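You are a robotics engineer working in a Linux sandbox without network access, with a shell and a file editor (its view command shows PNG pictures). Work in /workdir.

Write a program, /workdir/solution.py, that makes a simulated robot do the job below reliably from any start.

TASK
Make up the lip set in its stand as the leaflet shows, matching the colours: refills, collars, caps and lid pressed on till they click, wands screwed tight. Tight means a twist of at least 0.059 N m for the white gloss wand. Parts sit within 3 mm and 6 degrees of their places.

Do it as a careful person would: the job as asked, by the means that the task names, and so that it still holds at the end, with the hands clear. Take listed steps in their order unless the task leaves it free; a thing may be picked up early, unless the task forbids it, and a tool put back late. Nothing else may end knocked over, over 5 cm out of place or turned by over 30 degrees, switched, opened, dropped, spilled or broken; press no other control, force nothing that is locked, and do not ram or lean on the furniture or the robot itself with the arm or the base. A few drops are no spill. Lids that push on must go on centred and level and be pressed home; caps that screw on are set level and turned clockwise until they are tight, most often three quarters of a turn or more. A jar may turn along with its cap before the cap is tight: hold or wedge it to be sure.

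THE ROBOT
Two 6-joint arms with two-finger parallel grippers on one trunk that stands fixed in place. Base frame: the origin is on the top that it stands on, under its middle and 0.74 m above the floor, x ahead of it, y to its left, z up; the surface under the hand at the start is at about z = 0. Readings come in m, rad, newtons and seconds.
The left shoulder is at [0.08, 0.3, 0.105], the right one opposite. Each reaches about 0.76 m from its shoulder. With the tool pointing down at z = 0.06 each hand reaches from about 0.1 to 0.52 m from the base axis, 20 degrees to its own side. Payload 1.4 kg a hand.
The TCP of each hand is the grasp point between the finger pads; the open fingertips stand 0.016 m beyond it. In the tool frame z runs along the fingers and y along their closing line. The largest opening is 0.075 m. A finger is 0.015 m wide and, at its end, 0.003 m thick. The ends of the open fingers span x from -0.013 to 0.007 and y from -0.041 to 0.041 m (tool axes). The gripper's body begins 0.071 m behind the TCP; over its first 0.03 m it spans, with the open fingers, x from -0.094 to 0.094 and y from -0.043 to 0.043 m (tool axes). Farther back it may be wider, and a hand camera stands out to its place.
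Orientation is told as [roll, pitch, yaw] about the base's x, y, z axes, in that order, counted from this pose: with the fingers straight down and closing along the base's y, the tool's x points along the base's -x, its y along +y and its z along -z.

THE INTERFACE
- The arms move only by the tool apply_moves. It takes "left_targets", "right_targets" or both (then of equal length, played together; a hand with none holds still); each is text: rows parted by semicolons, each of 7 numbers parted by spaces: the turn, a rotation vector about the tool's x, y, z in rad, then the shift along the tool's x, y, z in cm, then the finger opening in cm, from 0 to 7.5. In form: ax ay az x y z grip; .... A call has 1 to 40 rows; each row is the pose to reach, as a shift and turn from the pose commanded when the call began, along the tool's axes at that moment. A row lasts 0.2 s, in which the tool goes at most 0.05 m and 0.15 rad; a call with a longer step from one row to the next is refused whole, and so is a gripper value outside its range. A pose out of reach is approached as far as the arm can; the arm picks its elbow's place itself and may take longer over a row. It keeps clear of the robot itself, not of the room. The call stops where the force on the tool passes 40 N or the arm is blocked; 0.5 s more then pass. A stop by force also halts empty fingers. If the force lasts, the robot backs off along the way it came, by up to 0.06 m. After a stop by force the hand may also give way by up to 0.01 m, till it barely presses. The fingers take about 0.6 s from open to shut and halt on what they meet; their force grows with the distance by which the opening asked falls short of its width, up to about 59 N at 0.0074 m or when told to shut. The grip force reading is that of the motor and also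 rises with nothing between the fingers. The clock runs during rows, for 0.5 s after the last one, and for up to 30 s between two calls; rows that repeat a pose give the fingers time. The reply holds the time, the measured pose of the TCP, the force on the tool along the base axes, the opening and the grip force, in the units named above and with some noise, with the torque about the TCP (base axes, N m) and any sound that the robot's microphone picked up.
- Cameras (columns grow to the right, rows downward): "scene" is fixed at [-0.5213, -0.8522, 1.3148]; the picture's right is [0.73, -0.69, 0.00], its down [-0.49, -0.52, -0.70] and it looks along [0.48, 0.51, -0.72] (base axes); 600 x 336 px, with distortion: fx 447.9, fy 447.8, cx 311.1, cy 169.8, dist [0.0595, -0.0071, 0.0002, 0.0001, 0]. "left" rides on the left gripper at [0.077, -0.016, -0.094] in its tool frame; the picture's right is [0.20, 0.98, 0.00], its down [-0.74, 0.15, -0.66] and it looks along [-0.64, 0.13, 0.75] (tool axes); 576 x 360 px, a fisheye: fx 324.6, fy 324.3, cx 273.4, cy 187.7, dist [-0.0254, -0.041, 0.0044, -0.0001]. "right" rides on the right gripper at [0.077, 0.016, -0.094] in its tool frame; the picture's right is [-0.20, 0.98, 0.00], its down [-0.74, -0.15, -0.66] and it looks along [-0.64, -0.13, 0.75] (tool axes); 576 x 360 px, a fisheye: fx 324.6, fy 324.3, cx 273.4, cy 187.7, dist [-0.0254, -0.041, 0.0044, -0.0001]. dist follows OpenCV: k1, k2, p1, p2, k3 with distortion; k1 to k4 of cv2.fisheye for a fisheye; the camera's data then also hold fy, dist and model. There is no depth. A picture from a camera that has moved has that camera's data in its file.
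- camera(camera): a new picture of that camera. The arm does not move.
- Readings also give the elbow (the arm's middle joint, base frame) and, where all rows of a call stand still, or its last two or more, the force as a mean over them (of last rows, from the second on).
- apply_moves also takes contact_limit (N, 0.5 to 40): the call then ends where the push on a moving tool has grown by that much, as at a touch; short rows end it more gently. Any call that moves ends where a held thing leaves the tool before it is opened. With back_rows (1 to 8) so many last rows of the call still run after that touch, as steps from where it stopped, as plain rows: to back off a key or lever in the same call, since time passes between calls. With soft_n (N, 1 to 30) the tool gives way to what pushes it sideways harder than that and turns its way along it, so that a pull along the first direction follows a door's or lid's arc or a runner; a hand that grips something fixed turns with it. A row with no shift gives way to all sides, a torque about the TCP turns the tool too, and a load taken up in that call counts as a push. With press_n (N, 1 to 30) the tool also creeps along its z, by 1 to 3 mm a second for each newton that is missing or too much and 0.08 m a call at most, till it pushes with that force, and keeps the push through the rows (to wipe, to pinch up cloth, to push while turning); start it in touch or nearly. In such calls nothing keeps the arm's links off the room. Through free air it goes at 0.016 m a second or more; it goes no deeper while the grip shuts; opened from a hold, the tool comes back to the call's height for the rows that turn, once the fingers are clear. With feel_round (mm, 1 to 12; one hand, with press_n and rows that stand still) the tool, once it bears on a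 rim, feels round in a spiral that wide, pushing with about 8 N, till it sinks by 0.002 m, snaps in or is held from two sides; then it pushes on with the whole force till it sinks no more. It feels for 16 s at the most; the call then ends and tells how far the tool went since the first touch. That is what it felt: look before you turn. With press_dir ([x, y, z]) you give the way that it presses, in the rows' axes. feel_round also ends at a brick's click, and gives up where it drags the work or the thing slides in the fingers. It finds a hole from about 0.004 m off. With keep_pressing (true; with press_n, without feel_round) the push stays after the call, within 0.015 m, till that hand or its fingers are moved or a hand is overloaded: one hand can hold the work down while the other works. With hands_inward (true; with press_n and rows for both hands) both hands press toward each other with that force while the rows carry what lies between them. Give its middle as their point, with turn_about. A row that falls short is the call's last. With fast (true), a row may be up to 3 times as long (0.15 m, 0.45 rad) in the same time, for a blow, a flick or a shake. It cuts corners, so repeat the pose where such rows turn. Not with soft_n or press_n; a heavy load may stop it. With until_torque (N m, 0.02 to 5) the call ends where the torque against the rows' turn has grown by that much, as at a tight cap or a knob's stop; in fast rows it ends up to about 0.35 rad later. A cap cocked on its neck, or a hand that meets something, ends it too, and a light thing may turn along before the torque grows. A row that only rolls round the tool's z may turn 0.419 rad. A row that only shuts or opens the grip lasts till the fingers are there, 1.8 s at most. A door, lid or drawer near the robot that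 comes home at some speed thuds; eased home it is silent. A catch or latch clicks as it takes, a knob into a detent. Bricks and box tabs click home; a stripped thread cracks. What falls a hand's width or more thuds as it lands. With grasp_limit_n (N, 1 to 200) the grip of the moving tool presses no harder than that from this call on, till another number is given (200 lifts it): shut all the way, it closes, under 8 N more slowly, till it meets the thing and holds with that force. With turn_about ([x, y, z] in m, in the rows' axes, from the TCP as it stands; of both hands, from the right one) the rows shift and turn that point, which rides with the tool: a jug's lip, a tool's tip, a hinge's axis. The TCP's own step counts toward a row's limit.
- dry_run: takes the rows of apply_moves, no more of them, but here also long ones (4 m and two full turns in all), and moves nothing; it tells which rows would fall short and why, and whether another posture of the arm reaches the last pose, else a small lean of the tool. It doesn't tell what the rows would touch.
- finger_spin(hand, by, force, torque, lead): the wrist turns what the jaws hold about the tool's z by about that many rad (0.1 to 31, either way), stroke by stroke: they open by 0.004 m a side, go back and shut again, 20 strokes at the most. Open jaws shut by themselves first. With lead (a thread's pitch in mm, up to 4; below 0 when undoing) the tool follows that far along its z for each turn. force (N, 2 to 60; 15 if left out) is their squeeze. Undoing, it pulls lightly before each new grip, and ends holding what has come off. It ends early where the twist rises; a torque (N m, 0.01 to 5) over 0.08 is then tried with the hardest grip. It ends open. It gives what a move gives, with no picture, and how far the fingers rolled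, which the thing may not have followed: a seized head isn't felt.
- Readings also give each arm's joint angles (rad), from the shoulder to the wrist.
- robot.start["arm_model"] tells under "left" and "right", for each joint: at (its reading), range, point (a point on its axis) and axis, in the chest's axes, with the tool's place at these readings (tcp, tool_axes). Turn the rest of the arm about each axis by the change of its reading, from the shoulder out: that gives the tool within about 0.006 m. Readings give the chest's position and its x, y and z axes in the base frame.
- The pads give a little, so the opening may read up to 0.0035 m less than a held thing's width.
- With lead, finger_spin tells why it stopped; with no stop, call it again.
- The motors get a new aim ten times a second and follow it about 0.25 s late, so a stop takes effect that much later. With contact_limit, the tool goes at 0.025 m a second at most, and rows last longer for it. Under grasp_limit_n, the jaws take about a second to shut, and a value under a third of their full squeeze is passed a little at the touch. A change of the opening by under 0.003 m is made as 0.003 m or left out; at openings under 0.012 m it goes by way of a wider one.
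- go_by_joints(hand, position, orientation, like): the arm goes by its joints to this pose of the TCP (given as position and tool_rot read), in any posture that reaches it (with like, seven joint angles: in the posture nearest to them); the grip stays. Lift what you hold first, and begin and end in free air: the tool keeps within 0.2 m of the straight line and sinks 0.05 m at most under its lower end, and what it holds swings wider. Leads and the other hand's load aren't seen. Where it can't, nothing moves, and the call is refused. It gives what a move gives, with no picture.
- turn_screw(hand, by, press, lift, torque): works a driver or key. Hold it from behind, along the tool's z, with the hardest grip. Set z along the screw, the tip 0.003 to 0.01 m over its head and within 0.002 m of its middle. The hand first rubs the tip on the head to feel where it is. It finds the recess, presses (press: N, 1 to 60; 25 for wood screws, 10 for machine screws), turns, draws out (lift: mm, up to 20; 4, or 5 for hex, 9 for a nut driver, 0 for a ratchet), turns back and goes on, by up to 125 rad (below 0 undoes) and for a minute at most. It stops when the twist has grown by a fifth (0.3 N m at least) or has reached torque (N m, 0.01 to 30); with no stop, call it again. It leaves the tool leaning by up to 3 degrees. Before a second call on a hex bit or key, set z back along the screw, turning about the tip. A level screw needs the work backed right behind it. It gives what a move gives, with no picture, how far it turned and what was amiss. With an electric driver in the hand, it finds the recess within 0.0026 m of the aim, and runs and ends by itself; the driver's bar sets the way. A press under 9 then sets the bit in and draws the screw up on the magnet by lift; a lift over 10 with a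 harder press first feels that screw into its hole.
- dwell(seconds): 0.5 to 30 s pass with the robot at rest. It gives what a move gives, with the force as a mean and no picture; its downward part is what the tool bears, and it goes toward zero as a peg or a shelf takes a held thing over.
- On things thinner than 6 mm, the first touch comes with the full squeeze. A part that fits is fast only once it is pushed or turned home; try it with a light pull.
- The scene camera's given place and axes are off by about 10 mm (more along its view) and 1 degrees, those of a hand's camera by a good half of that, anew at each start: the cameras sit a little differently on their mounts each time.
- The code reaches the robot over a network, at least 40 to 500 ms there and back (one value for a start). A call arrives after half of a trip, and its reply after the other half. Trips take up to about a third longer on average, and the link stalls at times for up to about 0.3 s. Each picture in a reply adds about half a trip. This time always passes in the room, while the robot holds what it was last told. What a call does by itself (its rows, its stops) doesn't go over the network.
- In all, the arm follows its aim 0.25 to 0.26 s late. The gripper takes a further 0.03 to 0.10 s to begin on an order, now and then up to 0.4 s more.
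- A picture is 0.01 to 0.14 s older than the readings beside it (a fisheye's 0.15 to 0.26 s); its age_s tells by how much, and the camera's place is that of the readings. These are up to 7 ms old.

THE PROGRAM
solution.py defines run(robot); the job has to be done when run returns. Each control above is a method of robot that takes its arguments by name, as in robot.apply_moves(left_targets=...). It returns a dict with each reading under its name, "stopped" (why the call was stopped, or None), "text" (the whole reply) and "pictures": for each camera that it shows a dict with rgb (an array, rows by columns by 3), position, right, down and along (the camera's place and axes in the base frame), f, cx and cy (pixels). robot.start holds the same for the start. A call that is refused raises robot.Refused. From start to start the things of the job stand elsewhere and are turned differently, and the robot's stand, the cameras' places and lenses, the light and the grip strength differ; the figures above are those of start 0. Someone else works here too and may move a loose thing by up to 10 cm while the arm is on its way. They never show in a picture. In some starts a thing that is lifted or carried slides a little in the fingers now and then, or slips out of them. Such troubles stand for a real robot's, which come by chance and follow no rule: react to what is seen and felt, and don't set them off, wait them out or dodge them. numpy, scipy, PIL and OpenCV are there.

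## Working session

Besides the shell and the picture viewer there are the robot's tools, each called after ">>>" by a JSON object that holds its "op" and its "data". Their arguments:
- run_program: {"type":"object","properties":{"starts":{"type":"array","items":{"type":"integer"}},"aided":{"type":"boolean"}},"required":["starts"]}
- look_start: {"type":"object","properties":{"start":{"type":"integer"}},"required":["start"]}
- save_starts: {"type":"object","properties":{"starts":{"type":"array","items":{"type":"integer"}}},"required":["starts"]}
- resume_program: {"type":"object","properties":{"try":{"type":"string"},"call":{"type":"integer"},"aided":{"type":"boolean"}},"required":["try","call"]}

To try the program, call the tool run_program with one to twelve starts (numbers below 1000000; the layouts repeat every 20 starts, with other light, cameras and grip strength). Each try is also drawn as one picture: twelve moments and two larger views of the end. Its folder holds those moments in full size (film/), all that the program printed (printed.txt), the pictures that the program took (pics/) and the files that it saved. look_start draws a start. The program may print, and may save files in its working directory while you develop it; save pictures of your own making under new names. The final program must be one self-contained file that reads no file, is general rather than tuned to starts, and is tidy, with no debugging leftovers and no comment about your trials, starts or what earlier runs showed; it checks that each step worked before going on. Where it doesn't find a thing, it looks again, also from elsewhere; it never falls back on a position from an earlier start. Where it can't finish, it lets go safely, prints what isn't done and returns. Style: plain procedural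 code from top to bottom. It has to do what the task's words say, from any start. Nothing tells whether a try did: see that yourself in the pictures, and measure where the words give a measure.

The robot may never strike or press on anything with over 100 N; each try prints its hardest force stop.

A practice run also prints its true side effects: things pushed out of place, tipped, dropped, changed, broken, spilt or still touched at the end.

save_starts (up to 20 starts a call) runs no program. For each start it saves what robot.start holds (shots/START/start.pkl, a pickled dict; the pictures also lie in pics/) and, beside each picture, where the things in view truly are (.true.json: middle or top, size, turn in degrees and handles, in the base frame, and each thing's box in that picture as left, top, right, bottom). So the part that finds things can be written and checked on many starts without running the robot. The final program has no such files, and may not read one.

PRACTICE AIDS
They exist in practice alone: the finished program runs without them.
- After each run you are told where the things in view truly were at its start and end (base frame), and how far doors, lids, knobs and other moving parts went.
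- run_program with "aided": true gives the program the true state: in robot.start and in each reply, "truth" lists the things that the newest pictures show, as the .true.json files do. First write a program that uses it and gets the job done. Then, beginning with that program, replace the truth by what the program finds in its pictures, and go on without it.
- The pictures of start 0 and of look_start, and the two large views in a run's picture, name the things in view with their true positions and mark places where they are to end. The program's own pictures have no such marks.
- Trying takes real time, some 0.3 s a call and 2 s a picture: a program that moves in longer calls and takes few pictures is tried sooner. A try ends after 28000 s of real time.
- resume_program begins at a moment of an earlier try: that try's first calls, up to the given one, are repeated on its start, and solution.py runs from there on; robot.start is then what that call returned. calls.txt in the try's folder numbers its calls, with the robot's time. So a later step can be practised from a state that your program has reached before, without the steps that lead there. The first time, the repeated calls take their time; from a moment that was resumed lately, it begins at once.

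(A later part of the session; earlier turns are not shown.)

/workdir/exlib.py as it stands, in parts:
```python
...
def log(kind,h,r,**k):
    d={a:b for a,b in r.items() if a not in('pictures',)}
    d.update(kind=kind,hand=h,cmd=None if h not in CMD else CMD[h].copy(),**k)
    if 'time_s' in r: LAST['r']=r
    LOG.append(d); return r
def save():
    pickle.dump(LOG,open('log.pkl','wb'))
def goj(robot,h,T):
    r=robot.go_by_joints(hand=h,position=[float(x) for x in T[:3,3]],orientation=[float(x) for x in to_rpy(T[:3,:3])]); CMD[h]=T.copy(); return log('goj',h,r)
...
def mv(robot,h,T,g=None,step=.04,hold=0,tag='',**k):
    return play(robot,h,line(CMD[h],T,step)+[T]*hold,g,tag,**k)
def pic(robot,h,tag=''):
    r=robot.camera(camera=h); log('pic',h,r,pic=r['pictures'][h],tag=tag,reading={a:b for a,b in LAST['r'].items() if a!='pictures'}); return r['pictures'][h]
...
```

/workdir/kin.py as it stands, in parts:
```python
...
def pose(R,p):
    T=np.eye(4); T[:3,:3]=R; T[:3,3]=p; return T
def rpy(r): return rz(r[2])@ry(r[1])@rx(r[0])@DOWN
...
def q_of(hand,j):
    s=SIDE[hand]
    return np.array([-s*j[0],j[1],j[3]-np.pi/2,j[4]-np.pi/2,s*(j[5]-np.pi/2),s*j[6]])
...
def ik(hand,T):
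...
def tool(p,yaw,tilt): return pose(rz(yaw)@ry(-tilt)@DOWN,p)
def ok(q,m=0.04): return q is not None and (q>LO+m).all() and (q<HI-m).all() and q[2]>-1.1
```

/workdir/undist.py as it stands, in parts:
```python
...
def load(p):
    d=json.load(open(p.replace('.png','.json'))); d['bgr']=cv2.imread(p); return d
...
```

```bash
cd /workdir; ls runs/004_start0; python3 - <<'E'
from kin import *
import pickle
np.set_printoptions(precision=1,suppress=True,linewidth=170)
L=pickle.load(open('runs/004_start0/log.pkl','rb'))
h='left'; q0=None
for e in L:
    if e['hand']!=h: continue
    T=pose(rpy(e[h+'_tool_rot']),e[h+'_position']); qc=ik(h,e['cmd']); qm=q_of(h,e[h+'_joint angles']); 
    if q0 is None: q0=qc
    print(e.get('tag',e['kind']),'%.1f'%e['time_s'],(qc-q0)*1000,'err',(qm-qc)*1000,'ik',(ik(h,T)-qm)*1000,np.array(e[h+'_ft_force']))
E
```

```text
calls.txt
film
film.png
log.pkl
pics
printed.txt
solution.py
goj 1.0 [0. 0. 0. 0. 0. 0.] err [  0.4   2.4 -25.9  36.7 -13.  -18.7] ik [-0.3  1.4 -0.1 -1.  -0.5 -0.1] [2.7 0.5 3.7]
dw 2.9 [0. 0. 0. 0. 0. 0.] err [ -0.6   2.4  -9.9  13.7  -9.  -18.7] ik [-0.3  1.4 -1.7  0.8 -1.   0.8] [ 3.8 -1.1  2. ]
dw 6.6 [0. 0. 0. 0. 0. 0.] err [ -0.6   2.4  -9.9  11.7  -9.  -16.7] ik [-0.1  0.4  0.6  1.4 -1.1 -1.4] [ 3.3 -0.3  1.7]
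j0 7.5 [ 6. -0.  0.  0. -0. -0.] err [ -5.6   2.4  -7.9  11.7  -9.  -15.7] ik [ 1.5  0.6 -0.4  0.2 -0.6  1. ] [ 1.8 -0.6  2.5]
j0 8.5 [12. -0.  0. -0. -0. -0.] err [ -9.6   2.4  -7.9  11.7  -9.  -13.7] ik [ 1.1 -0.  -0.5  0.9 -0.7 -1.5] [ 1.1 -1.   0.6]
j0 9.5 [18.  0.  0.  0. -0. -0.] err [ -6.6   2.4  -7.9  11.7  -9.  -15.7] ik [ 0.8  0.3 -0.4  0.6 -0.6  0.7] [ 1.3 -0.5  0.6]
j0 10.4 [24.  0.  0.  0. -0. -0.] err [ -9.6   2.4  -7.9  11.7  -9.  -13.7] ik [ 0.6  0.5 -0.3  0.2 -0.4 -0.1] [ 1.3 -0.8  0.9]
j0 11.4 [36.  0.  0. -0. -0. -0.] err [ -7.6   2.4  -7.9  11.7  -9.  -13.7] ik [-1.1 -0.2  1.3 -0.6  1.8  1.6] [ 0.7 -0.3  0.8]
j0 12.4 [48.  0. -0. -0. -0. -0.] err [ -6.6   2.4  -7.9  11.7  -9.  -13.7] ik [-1.8 -0.1 -0.   0.6  1.8  1.3] [0.4 1.2 1. ]
j0 13.3 [60. -0.  0. -0. -0. -0.] err [ -6.6   2.4  -7.9  11.7  -7.  -13.7] ik [-0.   0.2  0.4 -0.2 -1.5 -0.4] [ 1.  -0.6  1.1]
j0 14.3 [54.  0. -0. -0. -0. -0.] err [ -0.6   2.4  -7.9  11.7  -7.  -13.7] ik [-0.6  2.2 -1.8  2.1 -1.5  0.1] [ 0.5 -0.4  1.5]
j0 15.3 [48.  0. -0. -0. -0. -0.] err [  0.4   2.4  -7.9  11.7  -7.  -13.7] ik [-0.7  2.1 -1.7  2.1 -0.4  1.3] [3.  0.4 2.2]
j0 16.3 [42. -0.  0. -0.  0.  0.] err [  4.4   2.4  -7.9  11.7  -7.  -13.7] ik [-0.1  1.9 -1.   1.7 -0.3  1.6] [2.4 0.5 2. ]
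j0 17.3 [36.  0.  0. -0. -0. -0.] err [  8.4   2.4  -7.9  11.7  -9.  -11.7] ik [-0.3  1.1 -0.1  1.5 -0.3 -0.1] [1.4 1.  1.5]
j0 18.2 [30.  0.  0. -0.  0.  0.] err [  5.4   2.4  -7.9  11.7  -9.  -11.7] ik [ 0.7  0.7  0.7  1.  -0.1  0.8] [1.5 0.8 2. ]
j0 19.2 [24.  0.  0. -0. -0. -0.] err [  8.4   2.4  -5.9  11.7  -9.  -11.7] ik [ 0.5  0.1 -0.9  1.3 -0.4 -1. ] [1.2 1.  1.2]
j0 20.2 [18.  0.  0. -0. -0. -0.] err [  5.4   2.4  -5.9  11.7  -9.  -11.7] ik [ 0.3  0.3 -1.6  0.8 -0.3 -0.8] [1.3 1.  1.2]
j0 21.2 [12. -0.  0. -0. -0. -0.] err [  4.4   2.4  -5.9  11.7  -9.  -11.7] ik [ 1.4  0.6 -2.4  1.2 -0.2  0.1] [0.1 0.1 0.6]
j0 22.3 [-0. -0.  0. -0.  0. -0.] err [  6.4   2.4  -5.9  11.7  -9.  -11.7] ik [ 0.5 -0.2 -1.5  1.1 -0.2 -0. ] [0.8 1.6 1.2]
j0 23.2 [-18.  -0.   0.  -0.  -0.  -0.] err [  4.4   2.4  -5.9  11.7  -9.  -11.7] ik [ 1.1  0.3 -1.2  1.3 -0.2  0.4] [2.  0.9 1.7]
j0 24.2 [-0.  0.  0. -0.  0. -0.] err [ -6.6   2.4  -5.9  11.7  -9.  -11.7] ik [ 0.1  0.2 -1.1  1.3 -0.3 -0.6] [ 0.7 -0.9  0.9]
j1 25.2 [-0. -6.  0. -0. -0. -0.] err [ -6.6   8.4  -5.9  11.7  -7.  -11.7] ik [-0.3 -0.7 -0.5  0.7  0.1  1.7] [ 4.3 -1.1  2.6]
j1 26.1 [  0. -12.   0.  -0.  -0.  -0.] err [ -6.6  14.4  -5.9  11.7  -7.  -11.7] ik [ 0.1 -0.8 -0.4  0.7  0.   1.4] [ 2.5 -1.   2.4]
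j1 27.1 [  0. -18.   0.  -0.  -0.  -0.] err [ -6.6  19.4  -5.9  11.7  -9.  -11.7] ik [ 1.  -1.2  0.8 -0.2 -0.1  0.5] [ 3.4 -2.1  0.6]
j1 28.1 [  0. -24.   0.  -0.  -0.  -0.] err [ -6.6  25.4  -5.9  11.7  -7.  -11.7] ik [ 1.3 -1.2  0.4  0.2 -2.1  0.2] [ 2.5 -0.9  0.7]
j1 29.0 [  0. -36.   0.  -0.  -0.  -0.] err [ -6.6  30.4  -5.9  11.7  -7.  -11.7] ik [ 1.1 -0.4 -2.2  2.  -1.7  0.4] [ 5.1 -1.2  1. ]
j1 30.0 [  0. -48.   0.  -0.  -0.  -0.] err [ -4.6  28.4  -5.9  11.7  -7.  -11.7] ik [-0.3 -0.1 -1.6  1.1 -1.2 -0.4] [ 4.4 -1.8  0.5]
j1 31.1 [ -0. -60.   0.  -0.   0.  -0.] err [-6.6 24.4 -5.9 11.7 -9.  -9.7] ik [ 1.7 -0.1 -0.3 -0.2 -0.4 -2.5] [ 4.3 -0.5  1.3]
j1 32.0 [ -0. -54.   0.  -0.   0.  -0.] err [-6.6 18.4 -5.9 11.7 -7.  -9.7] ik [ 1.6 -0.5  0.1 -0.3 -2.4 -2.4] [ 5.3 -0.5  2.6]
j1 33.1 [  0. -48.   0.  -0.  -0.  -0.] err [-4.6 12.4 -5.9 10.7 -7.  -9.7] ik [-0.1 -0.5  0.6 -1.7 -2.  -0.8] [ 2.8 -1.   1.8]
j1 34.1 [  0. -42.   0.  -0.  -0.  -0.] err [-4.6  8.4 -5.9 10.7 -7.  -9.7] ik [-0.5 -0.7 -1.1  0.3  0.  -0.4] [ 2.2 -0.8  1. ]
j1 35.1 [ -0. -36.  -0.  -0.  -0.  -0.] err [-6.6  2.4 -5.9 10.7 -7.  -9.7] ik [ 1.2 -0.8 -0.2 -0.5  0.1 -0.1] [0.6 0.3 0.6]
j1 36.0 [  0. -30.   0.  -0.  -0.  -0.] err [-4.6 -3.6 -5.9 10.7 -7.  -9.7] ik [-0.1 -0.9  0.4 -1.  -0.  -0.7] [ 1.8 -1.2  2.5]
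j1 37.0 [  0. -24.   0.  -0.  -0.  -0.] err [-4.6 -9.6 -4.9  8.7 -7.  -9.7] ik [-0.4 -0.6 -0.2  0.3  0.  -0.4] [-0.9  0.6  0.4]
j1 38.0 [  0. -18.   0.  -0.  -0.  -0.] err [ -4.6 -15.6  -4.9   8.7  -7.   -9.7] ik [-0.1 -0.7  0.3 -0.1 -0.1 -0.7] [ 0.4 -0.8  2.2]
j1 38.9 [  0. -12.   0.  -0.  -0.  -0.] err [ -4.6 -16.6  -4.9   8.7  -7.   -9.7] ik [ 0.2  0.6  0.   0.9 -0.4 -0.9] [-2.6 -0.9 -0.4]
j1 39.9 [-0. -0.  0. -0. -0. -0.] err [ -4.6 -18.6  -4.9   8.7  -7.   -9.7] ik [ 0.6 -0.8  0.7  0.5 -1.  -1.2] [-0.6 -0.4  0.9]
j1 41.0 [-0. 18.  0. -0. -0. -0.] err [ -4.6 -22.6  -2.9   8.7  -6.   -9.7] ik [ 0.6  1.9 -2.5  1.2 -0.9 -2.2] [-0.9 -0.3  3. ]
j1 42.0 [ 0.  0.  0. -0. -0. -0.] err [-4.6  2.4 -4.9  8.7 -6.  -9.7] ik [-1.3  0.2  0.6 -0.2  1.3  0.8] [-0.6 -1.3  0.6]
j2 43.0 [ 0. -0. -6. -0. -0. -0.] err [-4.6  2.4  1.1  8.7 -7.  -9.7] ik [-0.3  0.5 -0.1  0.2  0.1 -0.3] [-0.2 -0.5 -0.4]
j2 44.0 [  0.   0. -12.  -0.  -0.  -0.] err [-4.6  2.4  7.1  8.7 -6.  -9.7] ik [-1.5  1.  -0.7  0.4  1.3  1. ] [-0.5  0.1 -1.2]
j2 45.0 [  0.  -0. -18.  -0.  -0.  -0.] err [-4.6  2.4 13.1  8.7 -6.  -9.7] ik [-1.9 -0.7  0.4 -1.1  1.4  1.4] [-1.8  1.2 -2.2]
j2 46.0 [  0.  -0. -24.  -0.  -0.  -0.] err [-4.6  2.4 12.1  8.7 -6.  -9.7] ik [-0.2  1.  -0.7  0.2 -0.5 -0.4] [-3.9  0.1 -3.1]
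j2 47.0 [ -0.  -0. -36.  -0.  -0.  -0.] err [-4.6  2.4 24.1  8.7 -6.  -9.7] ik [ 0.1 -0.1 -0.3 -1.   0.8  1.3] [-2.4 -0.4 -2.3]
j2 47.9 [  0.  -0. -48.  -0.  -0.  -0.] err [-2.6  2.4 22.1  8.7 -6.  -9.7] ik [-1.1 -0.3  1.  -0.1  0.1 -0.6] [-3.8  0.9 -2.8]
j2 48.9 [  0.   0. -60.  -0.  -0.  -0.] err [-2.6  2.4 20.1  8.7 -6.  -9.7] ik [-0.4  0.  -0.3  0.8 -1.1 -0.5] [-2.9  0.1 -2.8]
j2 49.9 [  0.  -0. -54.  -0.  -0.  -0.] err [-4.6  2.4 14.1  8.7 -6.  -9.7] ik [ 1.6  0.  -0.3  0.8 -1.1 -0.5] [-1.5 -0.8 -1.7]
j2 50.9 [  0.  -0. -48.  -0.  -0.  -0.] err [-4.6  2.4  8.1  8.7 -6.  -9.7] ik [ 0.5 -1.8  1.3 -1.   1.  -0.4] [2.2 0.4 0.4]
j2 51.8 [  0.  -0. -42.  -0.  -0.  -0.] err [-2.6  2.4  2.1  8.7 -6.  -9.7] ik [ 0.2 -0.  -0.7  1.1 -2.2 -1. ] [-0.4  0.6 -0.7]
j2 52.8 [ -0.  -0. -36.  -0.  -0.  -0.] err [-2.6  1.4 -3.9  8.7 -6.  -9.7] ik [-0.1 -0.9  1.5 -1.2 -1.2 -1.7] [ 3.2 -0.6  2.8]
j2 53.7 [  0.  -0. -30.  -0.  -0.  -0.] err [-4.6  1.4 -7.9  8.7 -6.  -9.7] ik [ 0.9 -0.2 -0.1 -0.2 -0.2 -0.7] [ 4.3 -0.7  3.6]
j2 54.9 [  0.   0. -24.  -0.  -0.  -0.] err [-2.6  1.4 -6.9  8.7 -6.  -9.7] ik [-0.5 -0.3  0.6 -0.9 -1.4 -0.3] [ 4.2 -0.9  3.5]
j2 55.9 [  0.  -0. -18.  -0.  -0.  -0.] err [ -4.6   2.4 -12.9   8.7  -6.   -9.7] ik [ 0.4 -1.1  1.2 -0.5  0.5 -0.1] [ 0.8 -0.2  1.8]
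j2 56.8 [  0.  -0. -12.  -0.  -0.  -0.] err [-2.6  1.4 -9.9  8.7 -6.  -9.7] ik [-0.8  1.2 -1.6 -0.   0.2  0.2] [3.7 0.  2.5]
j2 57.8 [ 0.  0.  0. -0. -0. -0.] err [-2.6  1.4 -7.9  8.7 -6.  -8.7] ik [-0.8  1.  -1.6  0.1  0.3 -1.8] [ 3.2 -0.2  2.6]
j2 58.8 [ 0. -0. 18. -0. -0. -0.] err [ -2.6   1.4 -13.9   8.7  -6.   -9.7] ik [-0.5 -0.   1.2 -1.6  0.9  1. ] [ 2.3 -1.4  3.1]
j2 59.7 [ 0.  0.  0. -0. -0. -0.] err [-2.6  1.4  4.1  8.7 -6.  -9.7] ik [-0.5  0.   0.8 -1.2  0.9  1. ] [-1.3  0.4 -1. ]
j3 60.7 [ -0.   0.   0. -12.  -0.  -0.] err [-2.6  1.4  4.1 18.7 -6.  -8.7] ik [-1.   0.5  0.2  0.9  1.   0.5] [-0.8  0.  -0.4]
j3 61.7 [  0.  -0.   0. -24.  -0.  -0.] err [-2.6  1.4  4.1 20.7 -6.  -8.7] ik [-0.5  0.5 -0.6 -0.3  1.5 -0.1] [ 0.6 -0.1 -0.5]
j3 62.7 [  0.   0.   0. -36.  -0.  -0.] err [-2.6  2.4  4.1 23.7 -6.  -8.7] ik [ 0.2 -0.4 -1.7  0.7 -0.1 -0.8] [-2.1 -0.6 -1.4]
j3 63.6 [  0.  -0.   0. -48.  -0.  -0.] err [-2.6  1.4  2.1 23.7 -6.  -8.7] ik [ 0.3  0.5  1.3 -0.3 -0.5 -1. ] [-1.4 -0.5 -1.4]
j3 64.7 [  0.   0.   0. -72.  -0.  -0.] err [-2.6  1.4  2.1 15.7 -6.  -8.7] ik [-0.6 -0.1  1.   0.6  0.3 -0.5] [ 1.7 -0.5  0.4]
j3 65.6 [  0.   0.   0. -96.  -0.  -0.] err [-2.6  1.4  2.1 20.7 -6.  -8.7] ik [-0.7 -1.1  2.  -1.4 -0.2  1.4] [ 1.8 -0.8  0.3]
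j3 66.6 [   0.    0.    0. -120.   -0.   -0.] err [-2.6  1.4  4.1 16.7 -6.  -8.7] ik [-0.7 -0.2 -0.9  0.5  0.2  1. ] [1.3 0.4 0.6]
j3 67.5 [   0.   -0.    0. -108.   -0.   -0.] err [-2.6  1.4  2.1  2.7 -6.  -8.7] ik [ 0.2 -0.7  1.4  0.6 -0.9  0.1] [ 2.6 -0.8  0.8]
j3 68.5 [  0.   0.   0. -96.  -0.  -0.] err [-2.6  1.4  2.1 -9.3 -7.  -8.7] ik [ 0.5 -0.7  1.9  0.2  0.  -0.2] [-0.9 -1.2 -1. ]
j3 69.5 [  0.  -0.   0. -84.  -0.  -0.] err [ -2.6   1.4   2.1 -15.3  -6.   -8.7] ik [ 0.9  0.5  0.4  0.5 -0.4 -0.4] [-1.1  0.2 -2.6]
j3 70.5 [  0.  -0.   0. -72.  -0.  -0.] err [ -2.6   1.4   2.1 -15.3  -6.   -8.7] ik [ 0.5  0.9 -0.3  0.8  0.1  0.1] [-1.9 -0.7 -1.1]
j3 71.4 [  0.   0.   0. -60.  -0.  -0.] err [ -2.6   1.4   2.1 -17.3  -6.   -8.7] ik [ 1.3 -0.5  0.9  0.  -0.5 -0.6] [ 0.8 -0.3 -0.2]
j3 72.5 [  0.  -0.   0. -48.  -0.  -0.] err [ -0.6   1.4   2.1 -20.3  -6.   -9.7] ik [-0.8 -1.2  1.8 -1.2  0.1  0.6] [ 1.7 -0.3  0.5]
j3 73.5 [  0.   0.   0. -36.  -0.  -0.] err [ -0.6   1.4   2.1 -20.3  -6.   -9.7] ik [-1.3 -1.9  2.7 -1.3  0.5  1.2] [ 1.1 -0.9 -0.1]
j3 74.4 [  0.  -0.   0. -24.  -0.  -0.] err [ -2.6   1.4   2.1 -16.3  -6.   -8.7] ik [-0.7  0.1  0.9 -1.5  1.6 -0.2] [-0.9 -0.4 -0.8]
j3 75.5 [-0. -0.  0. -0. -0. -0.] err [ -0.6   1.4   2.1 -19.3  -6.   -9.7] ik [-1.4 -0.9  1.  -0.6  0.6  1.6] [ 0.1 -0.3  0.7]
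j3 76.5 [ 0. -0.  0. 36. -0. -0.] err [ -2.6   1.4   2.1 -25.3  -6.   -9.7] ik [ 0.9 -0.8  1.4 -1.  -0.3 -0.3] [ 1.5 -0.6 -0.8]
j3 77.5 [-0. -0.  0. -0. -0. -0.] err [-2.6  1.4  2.1 13.7 -6.  -8.7] ik [ 1.2 -1.2  2.4 -1.6 -0.5 -1.6] [ 1.7 -0.5  1.7]
j4 78.4 [ 0. -0.  0. -0. 12. -0.] err [ -2.6   1.4   2.1   8.7 -12.   -8.7] ik [-0.2  0.6 -0.7  1.9 -0.1 -0.3] [-0.8  0.4 -0.7]
j4 79.4 [-0. -0.  0. -0. 24. -0.] err [ -2.6   1.4   2.1   8.7 -12.   -8.7] ik [ 0.3 -0.4  0.1  0.9  0.2  1.2] [0.  0.  0.4]
j4 80.3 [-0. -0.  0. -0. 36. -0.] err [ -2.6   1.4   2.1   8.7 -12.   -8.7] ik [0.8 0.3 0.1 0.7 0.1 0.7] [ 0.6  0.2 -0.6]
j4 81.3 [-0. -0.  0. -0. 48. -0.] err [ -0.6   1.4   2.1   8.7 -10.   -8.7] ik [-1.3 -0.6  1.4  0.1  0.1  0.9] [ 1.2 -0.1  0. ]
j4 82.3 [-0. -0.  0. -0. 72. -0.] err [ -2.6   1.4   2.1   8.7 -13.   -8.7] ik [ 0.3 -1.1  1.4  0.6 -0.1 -0.7] [1.  0.  0.5]
j4 83.2 [ 0. -0.  0. -0. 96. -0.] err [ -0.6   1.4   2.1   8.7 -20.   -8.7] ik [-0.4 -0.8  1.8 -0.1  1.1  0.1] [ 2.8 -0.3  1. ]
j4 84.2 [  0.  -0.   0.  -0. 120.  -0.] err [ -0.6   1.4   2.1   8.7 -16.   -8.7] ik [ 0.1 -0.   0.7 -0.5 -1.9 -0.3] [-1.  -1.4 -1. ]
j4 85.2 [ -0.  -0.   0.  -0. 108.  -0.] err [-0.6  1.4  2.1  8.7 -2.  -8.7] ik [-1.   0.4  0.5 -0.4  0.2  0.8] [ 0.6 -0.5  0.7]
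j4 86.1 [ 0. -0.  0. -0. 96. -0.] err [-0.6  1.4  2.1  8.7  8.  -8.7] ik [-0.9  0.1  0.7 -0.4  0.2  0.7] [ 1.8 -0.7  1.3]
j4 87.1 [ 0. -0.  0. -0. 84. -0.] err [-2.6  1.4  2.1  8.7 15.  -8.7] ik [ 0.1  1.9 -1.6  1.7 -0.1 -0.3] [-0.2  0.  -0.1]
j4 88.1 [-0. -0.  0.  0. 72. -0.] err [-2.6  1.4  4.1  8.7 15.  -8.7] ik [ 0.2  0.1 -2.3  1.5 -0.  -0.4] [1.7 0.3 3.1]
j4 89.0 [ 0. -0.  0. -0. 60. -0.] err [-0.6  1.4  4.1  8.7 11.  -8.7] ik [ 0.2 -2.2  1.1 -1.4 -2.  -0.6] [-0.5 -0.1 -0.3]
j4 90.0 [ 0. -0.  0. -0. 48. -0.] err [-4.6  1.4  2.1  8.7 14.  -8.7] ik [ 0.6  0.2  1.6 -0.7  0.1  1. ] [-2.6 -0.4 -1.9]
j4 91.0 [ 0. -0.  0. -0. 36. -0.] err [-0.6  1.4  2.1  8.7 11.  -8.7] ik [-1.2 -0.8  1.5 -0.3  0.2  0.8] [ 1.8 -0.4  0.6]
j4 92.0 [-0. -0.  0. -0. 24. -0.] err [-0.6  1.4  2.1  8.7 10.  -8.7] ik [-0.4 -0.7  1.  -0.7  0.1 -0.1] [ 2.5 -1.4  0.8]
j4 92.9 [ 0. -0.  0. -0. -0. -0.] err [-2.6  1.4  2.1  8.7 17.  -8.7] ik [-0.5 -0.3  1.1 -0.1 -0.   0. ] [ 0.9 -0.3 -0.6]
j4 93.9 [  0.  -0.   0.  -0. -36.  -0.] err [-2.6  1.4  2.1  8.7 18.  -8.7] ik [ 0.5  0.4 -1.6  2.   0.1  1. ] [1.5 0.1 0.4]
j4 94.9 [-0. -0.  0. -0. -0. -0.] err [ -2.6   1.4   4.1   8.7 -14.   -8.7] ik [ 0.9 -1.5  1.  -2.3  0.1  0.6] [1.8 0.2 1.7]
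j5 95.8 [ 0. -0.  0.  0. -0. 12.] err [ -0.6   1.4   4.1   8.7 -11.  -20.7] ik [-1.  -0.9  0.3 -2.   0.1  0.5] [ 1.1 -0.7 -0.9]
j5 96.8 [ 0. -0.  0. -0. -0. 24.] err [ -0.6   1.4   4.1   8.7 -11.  -18.7] ik [-0.5 -1.   0.3 -2.1  1.  -0.1] [1.1 0.5 0.2]
j5 97.8 [ 0. -0.  0. -0. -0. 36.] err [  0.4   1.4   4.1   8.7 -11.  -23.7] ik [-0.9 -1.3 -0.4 -1.2  0.1  1.2] [ 0.7 -0.3  0.7]
j5 98.8 [ 0. -0.  0. -0. -0. 48.] err [ -0.6   1.4   4.1   8.7 -11.  -22.7] ik [ 0.4  0.2 -2.   0.8 -0.4 -0.2] [ 2.1 -0.5  1.1]
j5 99.8 [ 0.  0.  0. -0. -0. 72.] err [  0.4   1.4   4.1   8.7 -11.  -24.7] ik [-0.  -0.1 -1.3 -0.  -0.3  0. ] [1.2 0.  0.2]
j5 100.7 [ 0.  0.  0. -0. -0. 96.] err [  0.4   1.4   4.1   8.7 -11.  -23.7] ik [-0.3 -0.6 -1.1 -0.   1.  -0.9] [ 0.8 -0.6  0.2]
j5 101.7 [  0.   0.   0.  -0.  -0. 120.] err [ -0.6   1.4   4.1   8.7 -11.  -21.7] ik [ 1.4 -1.3 -0.6 -0.8 -1.5 -1.9] [ 0.4 -0.3 -0.7]
j5 102.7 [  0.  -0.   0.  -0.  -0. 108.] err [ -0.6   1.4   4.1   6.7 -11.   -6.7] ik [ 0.3 -0.3 -1.7  1.5  0.2  0.1] [ 2.6 -0.6  2.9]
j5 103.7 [ 0.  0.  0. -0. -0. 96.] err [-2.6  1.4  4.1  6.7 -7.   4.3] ik [ 1.1 -1.4 -0.3 -0.4 -0.9 -1.6] [ 1.2 -0.3  0.8]
j5 104.7 [ 0.  0.  0. -0. -0. 84.] err [-0.6  1.4  4.1  6.7 -7.  14.3] ik [ 0.8 -1.3 -0.3 -0.4 -0.9  0.7] [-0.5 -0.6  0.1]
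j5 105.6 [ 0.  0.  0. -0. -0. 72.] err [-2.6  1.4  4.1  6.7 -6.  19.3] ik [ 1.3 -1.3 -0.4 -0.2 -2.  -0.7] [-0.1 -0.1 -0.1]
j5 106.6 [ 0. -0.  0. -0. -0. 60.] err [-2.6  1.4  4.1  6.7 -6.  17.3] ik [ 0.2 -0.8 -1.4  0.9  0.1  0.5] [-1.   0.1  0. ]
j5 107.6 [ 0.  0.  0. -0. -0. 48.] err [-2.6  1.4  4.1  6.7 -6.  24.3] ik [-1.  -0.4 -1.9  1.2  1.2 -1.3] [ 1.  -0.3 -0.1]
j5 108.5 [ 0.  0.  0. -0. -0. 36.] err [-2.6  1.4  4.1  6.7 -4.  23.3] ik [-0.2 -1.7  0.3 -1.4 -0.1  1. ] [-0.2 -0.8 -1.3]
j5 109.5 [ 0.  0.  0. -0. -0. 24.] err [-0.6  1.4  4.1  6.7 -6.  21.3] ik [-0.6 -0.1 -1.9  1.1 -0.5 -0.5] [-1.6  0.3 -0.6]
j5 110.5 [ 0.  0.  0. -0. -0. -0.] err [-2.6  1.4  2.1  6.7 -6.  25.3] ik [ 0.2 -1.   1.5 -1.   1.6 -2. ] [ 0.1 -0.5  0.9]
j5 111.5 [  0.  -0.   0.  -0.  -0. -36.] err [-2.6  1.4  4.1  6.7 -6.  26.3] ik [ 1.  -1.1 -1.2 -0.   0.9 -0.5] [ 1.1 -0.6  0.8]
j5 112.4 [ 0. -0.  0. -0. -0. -0.] err [ -0.6   1.4   4.1   6.7  -6.  -11.7] ik [ 0.2 -1.  -1.4 -0.   0.6 -0.7] [ 0.8  0.3 -0.3]
```

```bash
cd /workdir; cat > e2.py <<'E'
def run(robot):
  try:
    def go(h,p,yaw,tilt,tag=''):
        for t in range(int(tilt),60):
            T=tool(p,np.radians(yaw),np.radians(t))
            if ok(ik(h,T),.06): break
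        if h not in CMD: goj(robot,h,T)
        mv(robot,h,T,hold=4); pic(robot,h,tag)
    go('right',[.3,-.35,.15],0,0)
    h='left'
    go(h,[.3,.2,.14],0,0,'trayL')
    go(h,[.3,.05,.14],-30,0,'stand')
    for g in [7.5,5,2.5,1.3,0,7.5]:
        mv(robot,h,CMD[h],g=g,hold=4); pic(robot,h,'finger')
    for p,yaw,t in [([.3,0,.12],-30,0),([.28,-.02,.07],-30,0),([.33,-.05,.06],-30,0),([.36,-.08,.06],-30,0),([.3,-.02,.07],-80,0),([.28,-.05,.06],-110,0),([.3,-.02,.08],20,0),([.28,0,.1],-40,30),([.3,-.03,.06],-40,30),([.3,0,.12],-30,0)]:
        go(h,p,yaw,t,'stand')
    for p,yaw,t in [([.3,.15,.12],-30,0),([.3,.2,.12],0,0),([.25,.2,.1],0,20),([.22,.2,.06],0,35),([.22,.29,.05],0,35),([.25,.28,.10],0,0),([.32,.28,.09],0,0),([.33,.2,.09],0,0),([.36,.24,.09],-60,0),([.36,.24,.09],60,0),([.4,.26,.09],0,0),([.3,.3,.13],0,0)]:
        go(h,p,yaw,t,'trayL')
    h='right'
    for p,yaw,t in [([.3,-.3,.14],0,0),([.33,-.3,.13],0,0),([.27,-.3,.13],0,0),([.24,-.3,.11],0,0),([.24,-.28,.05],0,0),([.25,-.28,.06],0,30),([.27,-.28,.11],0,30),([.36,-.28,.125],0,20),([.36,-.3,.125],60,0),([.36,-.3,.125],-60,0),([.33,-.25,.14],30,0)]:
        go(h,p,yaw,t,'trayR')
    go(h,[.3,-.08,.14],45,0,'stand')
    for g in [7.5,5,2.5,1.3,0,7.5]:
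        mv(robot,h,CMD[h],g=g,hold=4); pic(robot,h,'finger')
    for p,yaw,t in [([.3,-.05,.11],60,0),([.28,-.04,.06],60,0),([.33,-.06,.06],60,0),([.36,-.09,.06],60,0),([.3,-.05,.07],10,0),([.3,-.05,.07],110,0),([.3,-.05,.08],-30,0),([.28,-.08,.1],40,30),([.3,-.05,.06],40,30),([.3,-.08,.14],45,0)]:
        go(h,p,yaw,t,'stand')
    robot.camera(camera='scene')
  finally: save()
E
cat kin.py exlib.py e2.py > solution.py
```

```text
(no output)
```

>>> {"op": "run_program", "data": {"starts": [0]}}

```text
start 0: the program ran to its end; ended at 168 s after 121 calls; force stops 2, the hardest at 40 N; side effects: none; picture: runs/005_start0/film.png
truly, at the start (base frame, m): stone lip set stand middle [0.313, -0.052, 0.015], turned -30.0 degrees; red lipstick case middle [0.275, 0.141, 0.026], turned 92.0 degrees; pink lipstick case middle [0.271, 0.265, 0.026], turned 92.0 degrees; purple lipstick case middle [0.273, 0.203, 0.026], turned 92.0 degrees; orange gloss tube middle [0.334, -0.303, 0.044], turned 95.0 degrees; brown gloss tube middle [0.339, -0.365, 0.044], turned 95.0 degrees; teal gloss tube middle [0.328, -0.241, 0.044], turned 95.0 degrees; green balm pot middle [0.294, 0.322, 0.02], turned 92.0 degrees; red lipstick refill middle [0.343, 0.205, 0.029], turned 92.0 degrees; gold lipstick cap middle [0.411, 0.269, 0.032], turned 92.0 degrees; pink lipstick refill middle [0.345, 0.143, 0.029], turned 92.0 degrees; gold lipstick cap middle [0.413, 0.207, 0.032], turned 92.0 degrees; purple lipstick refill middle [0.341, 0.267, 0.029], turned 92.0 degrees; gold lipstick cap middle [0.415, 0.145, 0.032], turned 92.0 degrees; gold gloss collar middle [0.259, -0.247, 0.01], turned 95.0 degrees; white gloss wand middle [0.4, -0.235, 0.05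], turned 95.0 degrees
truly, at the end (base frame, m): stone lip set stand middle [0.313, -0.052, 0.015], turned -30.0 degrees; red lipstick case middle [0.275, 0.141, 0.026], turned 92.0 degrees; pink lipstick case middle [0.271, 0.266, 0.026], turned 88.0 degrees; purple lipstick case middle [0.243, 0.204, 0.019], turned 86.0 degrees; orange gloss tube middle [0.334, -0.303, 0.044], turned 95.0 degrees; brown gloss tube middle [0.339, -0.365, 0.044], turned 95.0 degrees; teal gloss tube middle [0.328, -0.241, 0.044], turned 95.0 degrees; green balm pot middle [0.294, 0.323, 0.02], turned 92.0 degrees; gold lipstick cap middle [0.411, 0.269, 0.032], turned 92.0 degrees; pink lipstick refill middle [0.345, 0.143, 0.029], turned 92.0 degrees; gold lipstick cap middle [0.413, 0.207, 0.032], turned 92.0 degrees; purple lipstick refill middle [0.347, 0.265, 0.019], turned 72.0 degrees; gold lipstick cap middle [0.415, 0.145, 0.032], turned 92.0 degrees; gold gloss collar middle [0.259, -0.247, 0.01], turned 95.0 degrees; white gloss wand middle [0.4, -0.235, 0.05], turned 95.0 degrees; gold gloss collar middle [0.264, -0.309, 0.01], turned 95.0 degrees
```

```bash
cd /workdir; cat > sheet.py <<'E'
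import sys,pickle,cv2,numpy as np
def sheet(ims,path,cols=4,scale=0.75):
    ims=[cv2.resize(i,None,fx=scale,fy=scale,interpolation=cv2.INTER_AREA if scale<1 else cv2.INTER_CUBIC) for i in ims]
    while len(ims)%cols: ims.append(np.zeros_like(ims[0]))
    cv2.imwrite(path,np.vstack([np.hstack(ims[i:i+cols]) for i in range(0,len(ims),cols)]))
def lab(rgb,t,flip=True):
    im=np.ascontiguousarray(rgb[::-1,::-1,::-1] if flip else rgb[...,::-1]); cv2.putText(im,str(t),(5,22),0,.7,(0,255,255),2); return im
E
python3 - <<'E'
from sheet import *
L=pickle.load(open('runs/005_start0/log.pkl','rb'))
P=[e for e in L if e['kind']=='pic']
k=0
for e in L:
    if e['kind']=='pic': k+=1
    if e.get('stopped'): print(k,e['stopped'],e['cmd'][:3,3],e[e['hand']+'_position'])
ims=[lab(e['pic']['rgb'],'%d %s'%(i,e['tag'])) for i,e in enumerate(P)]
print(len(ims))
sheet(ims[3:23],'v/a.png'); sheet(ims[23:43],'v/b.png'); sheet(ims[43:],'v/c.png')
E
```

```text
13 stopped in row 3 (left hand): the force on the tool passed its limit at 40 N (the readings are from after the stop); the commanded pose is now the measured one [ 0.3  -0.02  0.07] [0.3519, -0.0686, 0.0514]
17 stopped in row 5 (left hand): the force on the tool passed its limit at 40 N (the readings are from after the stop); the commanded pose is now the measured one [ 0.3  -0.03  0.06] [0.3409, -0.057, 0.054]
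59
```

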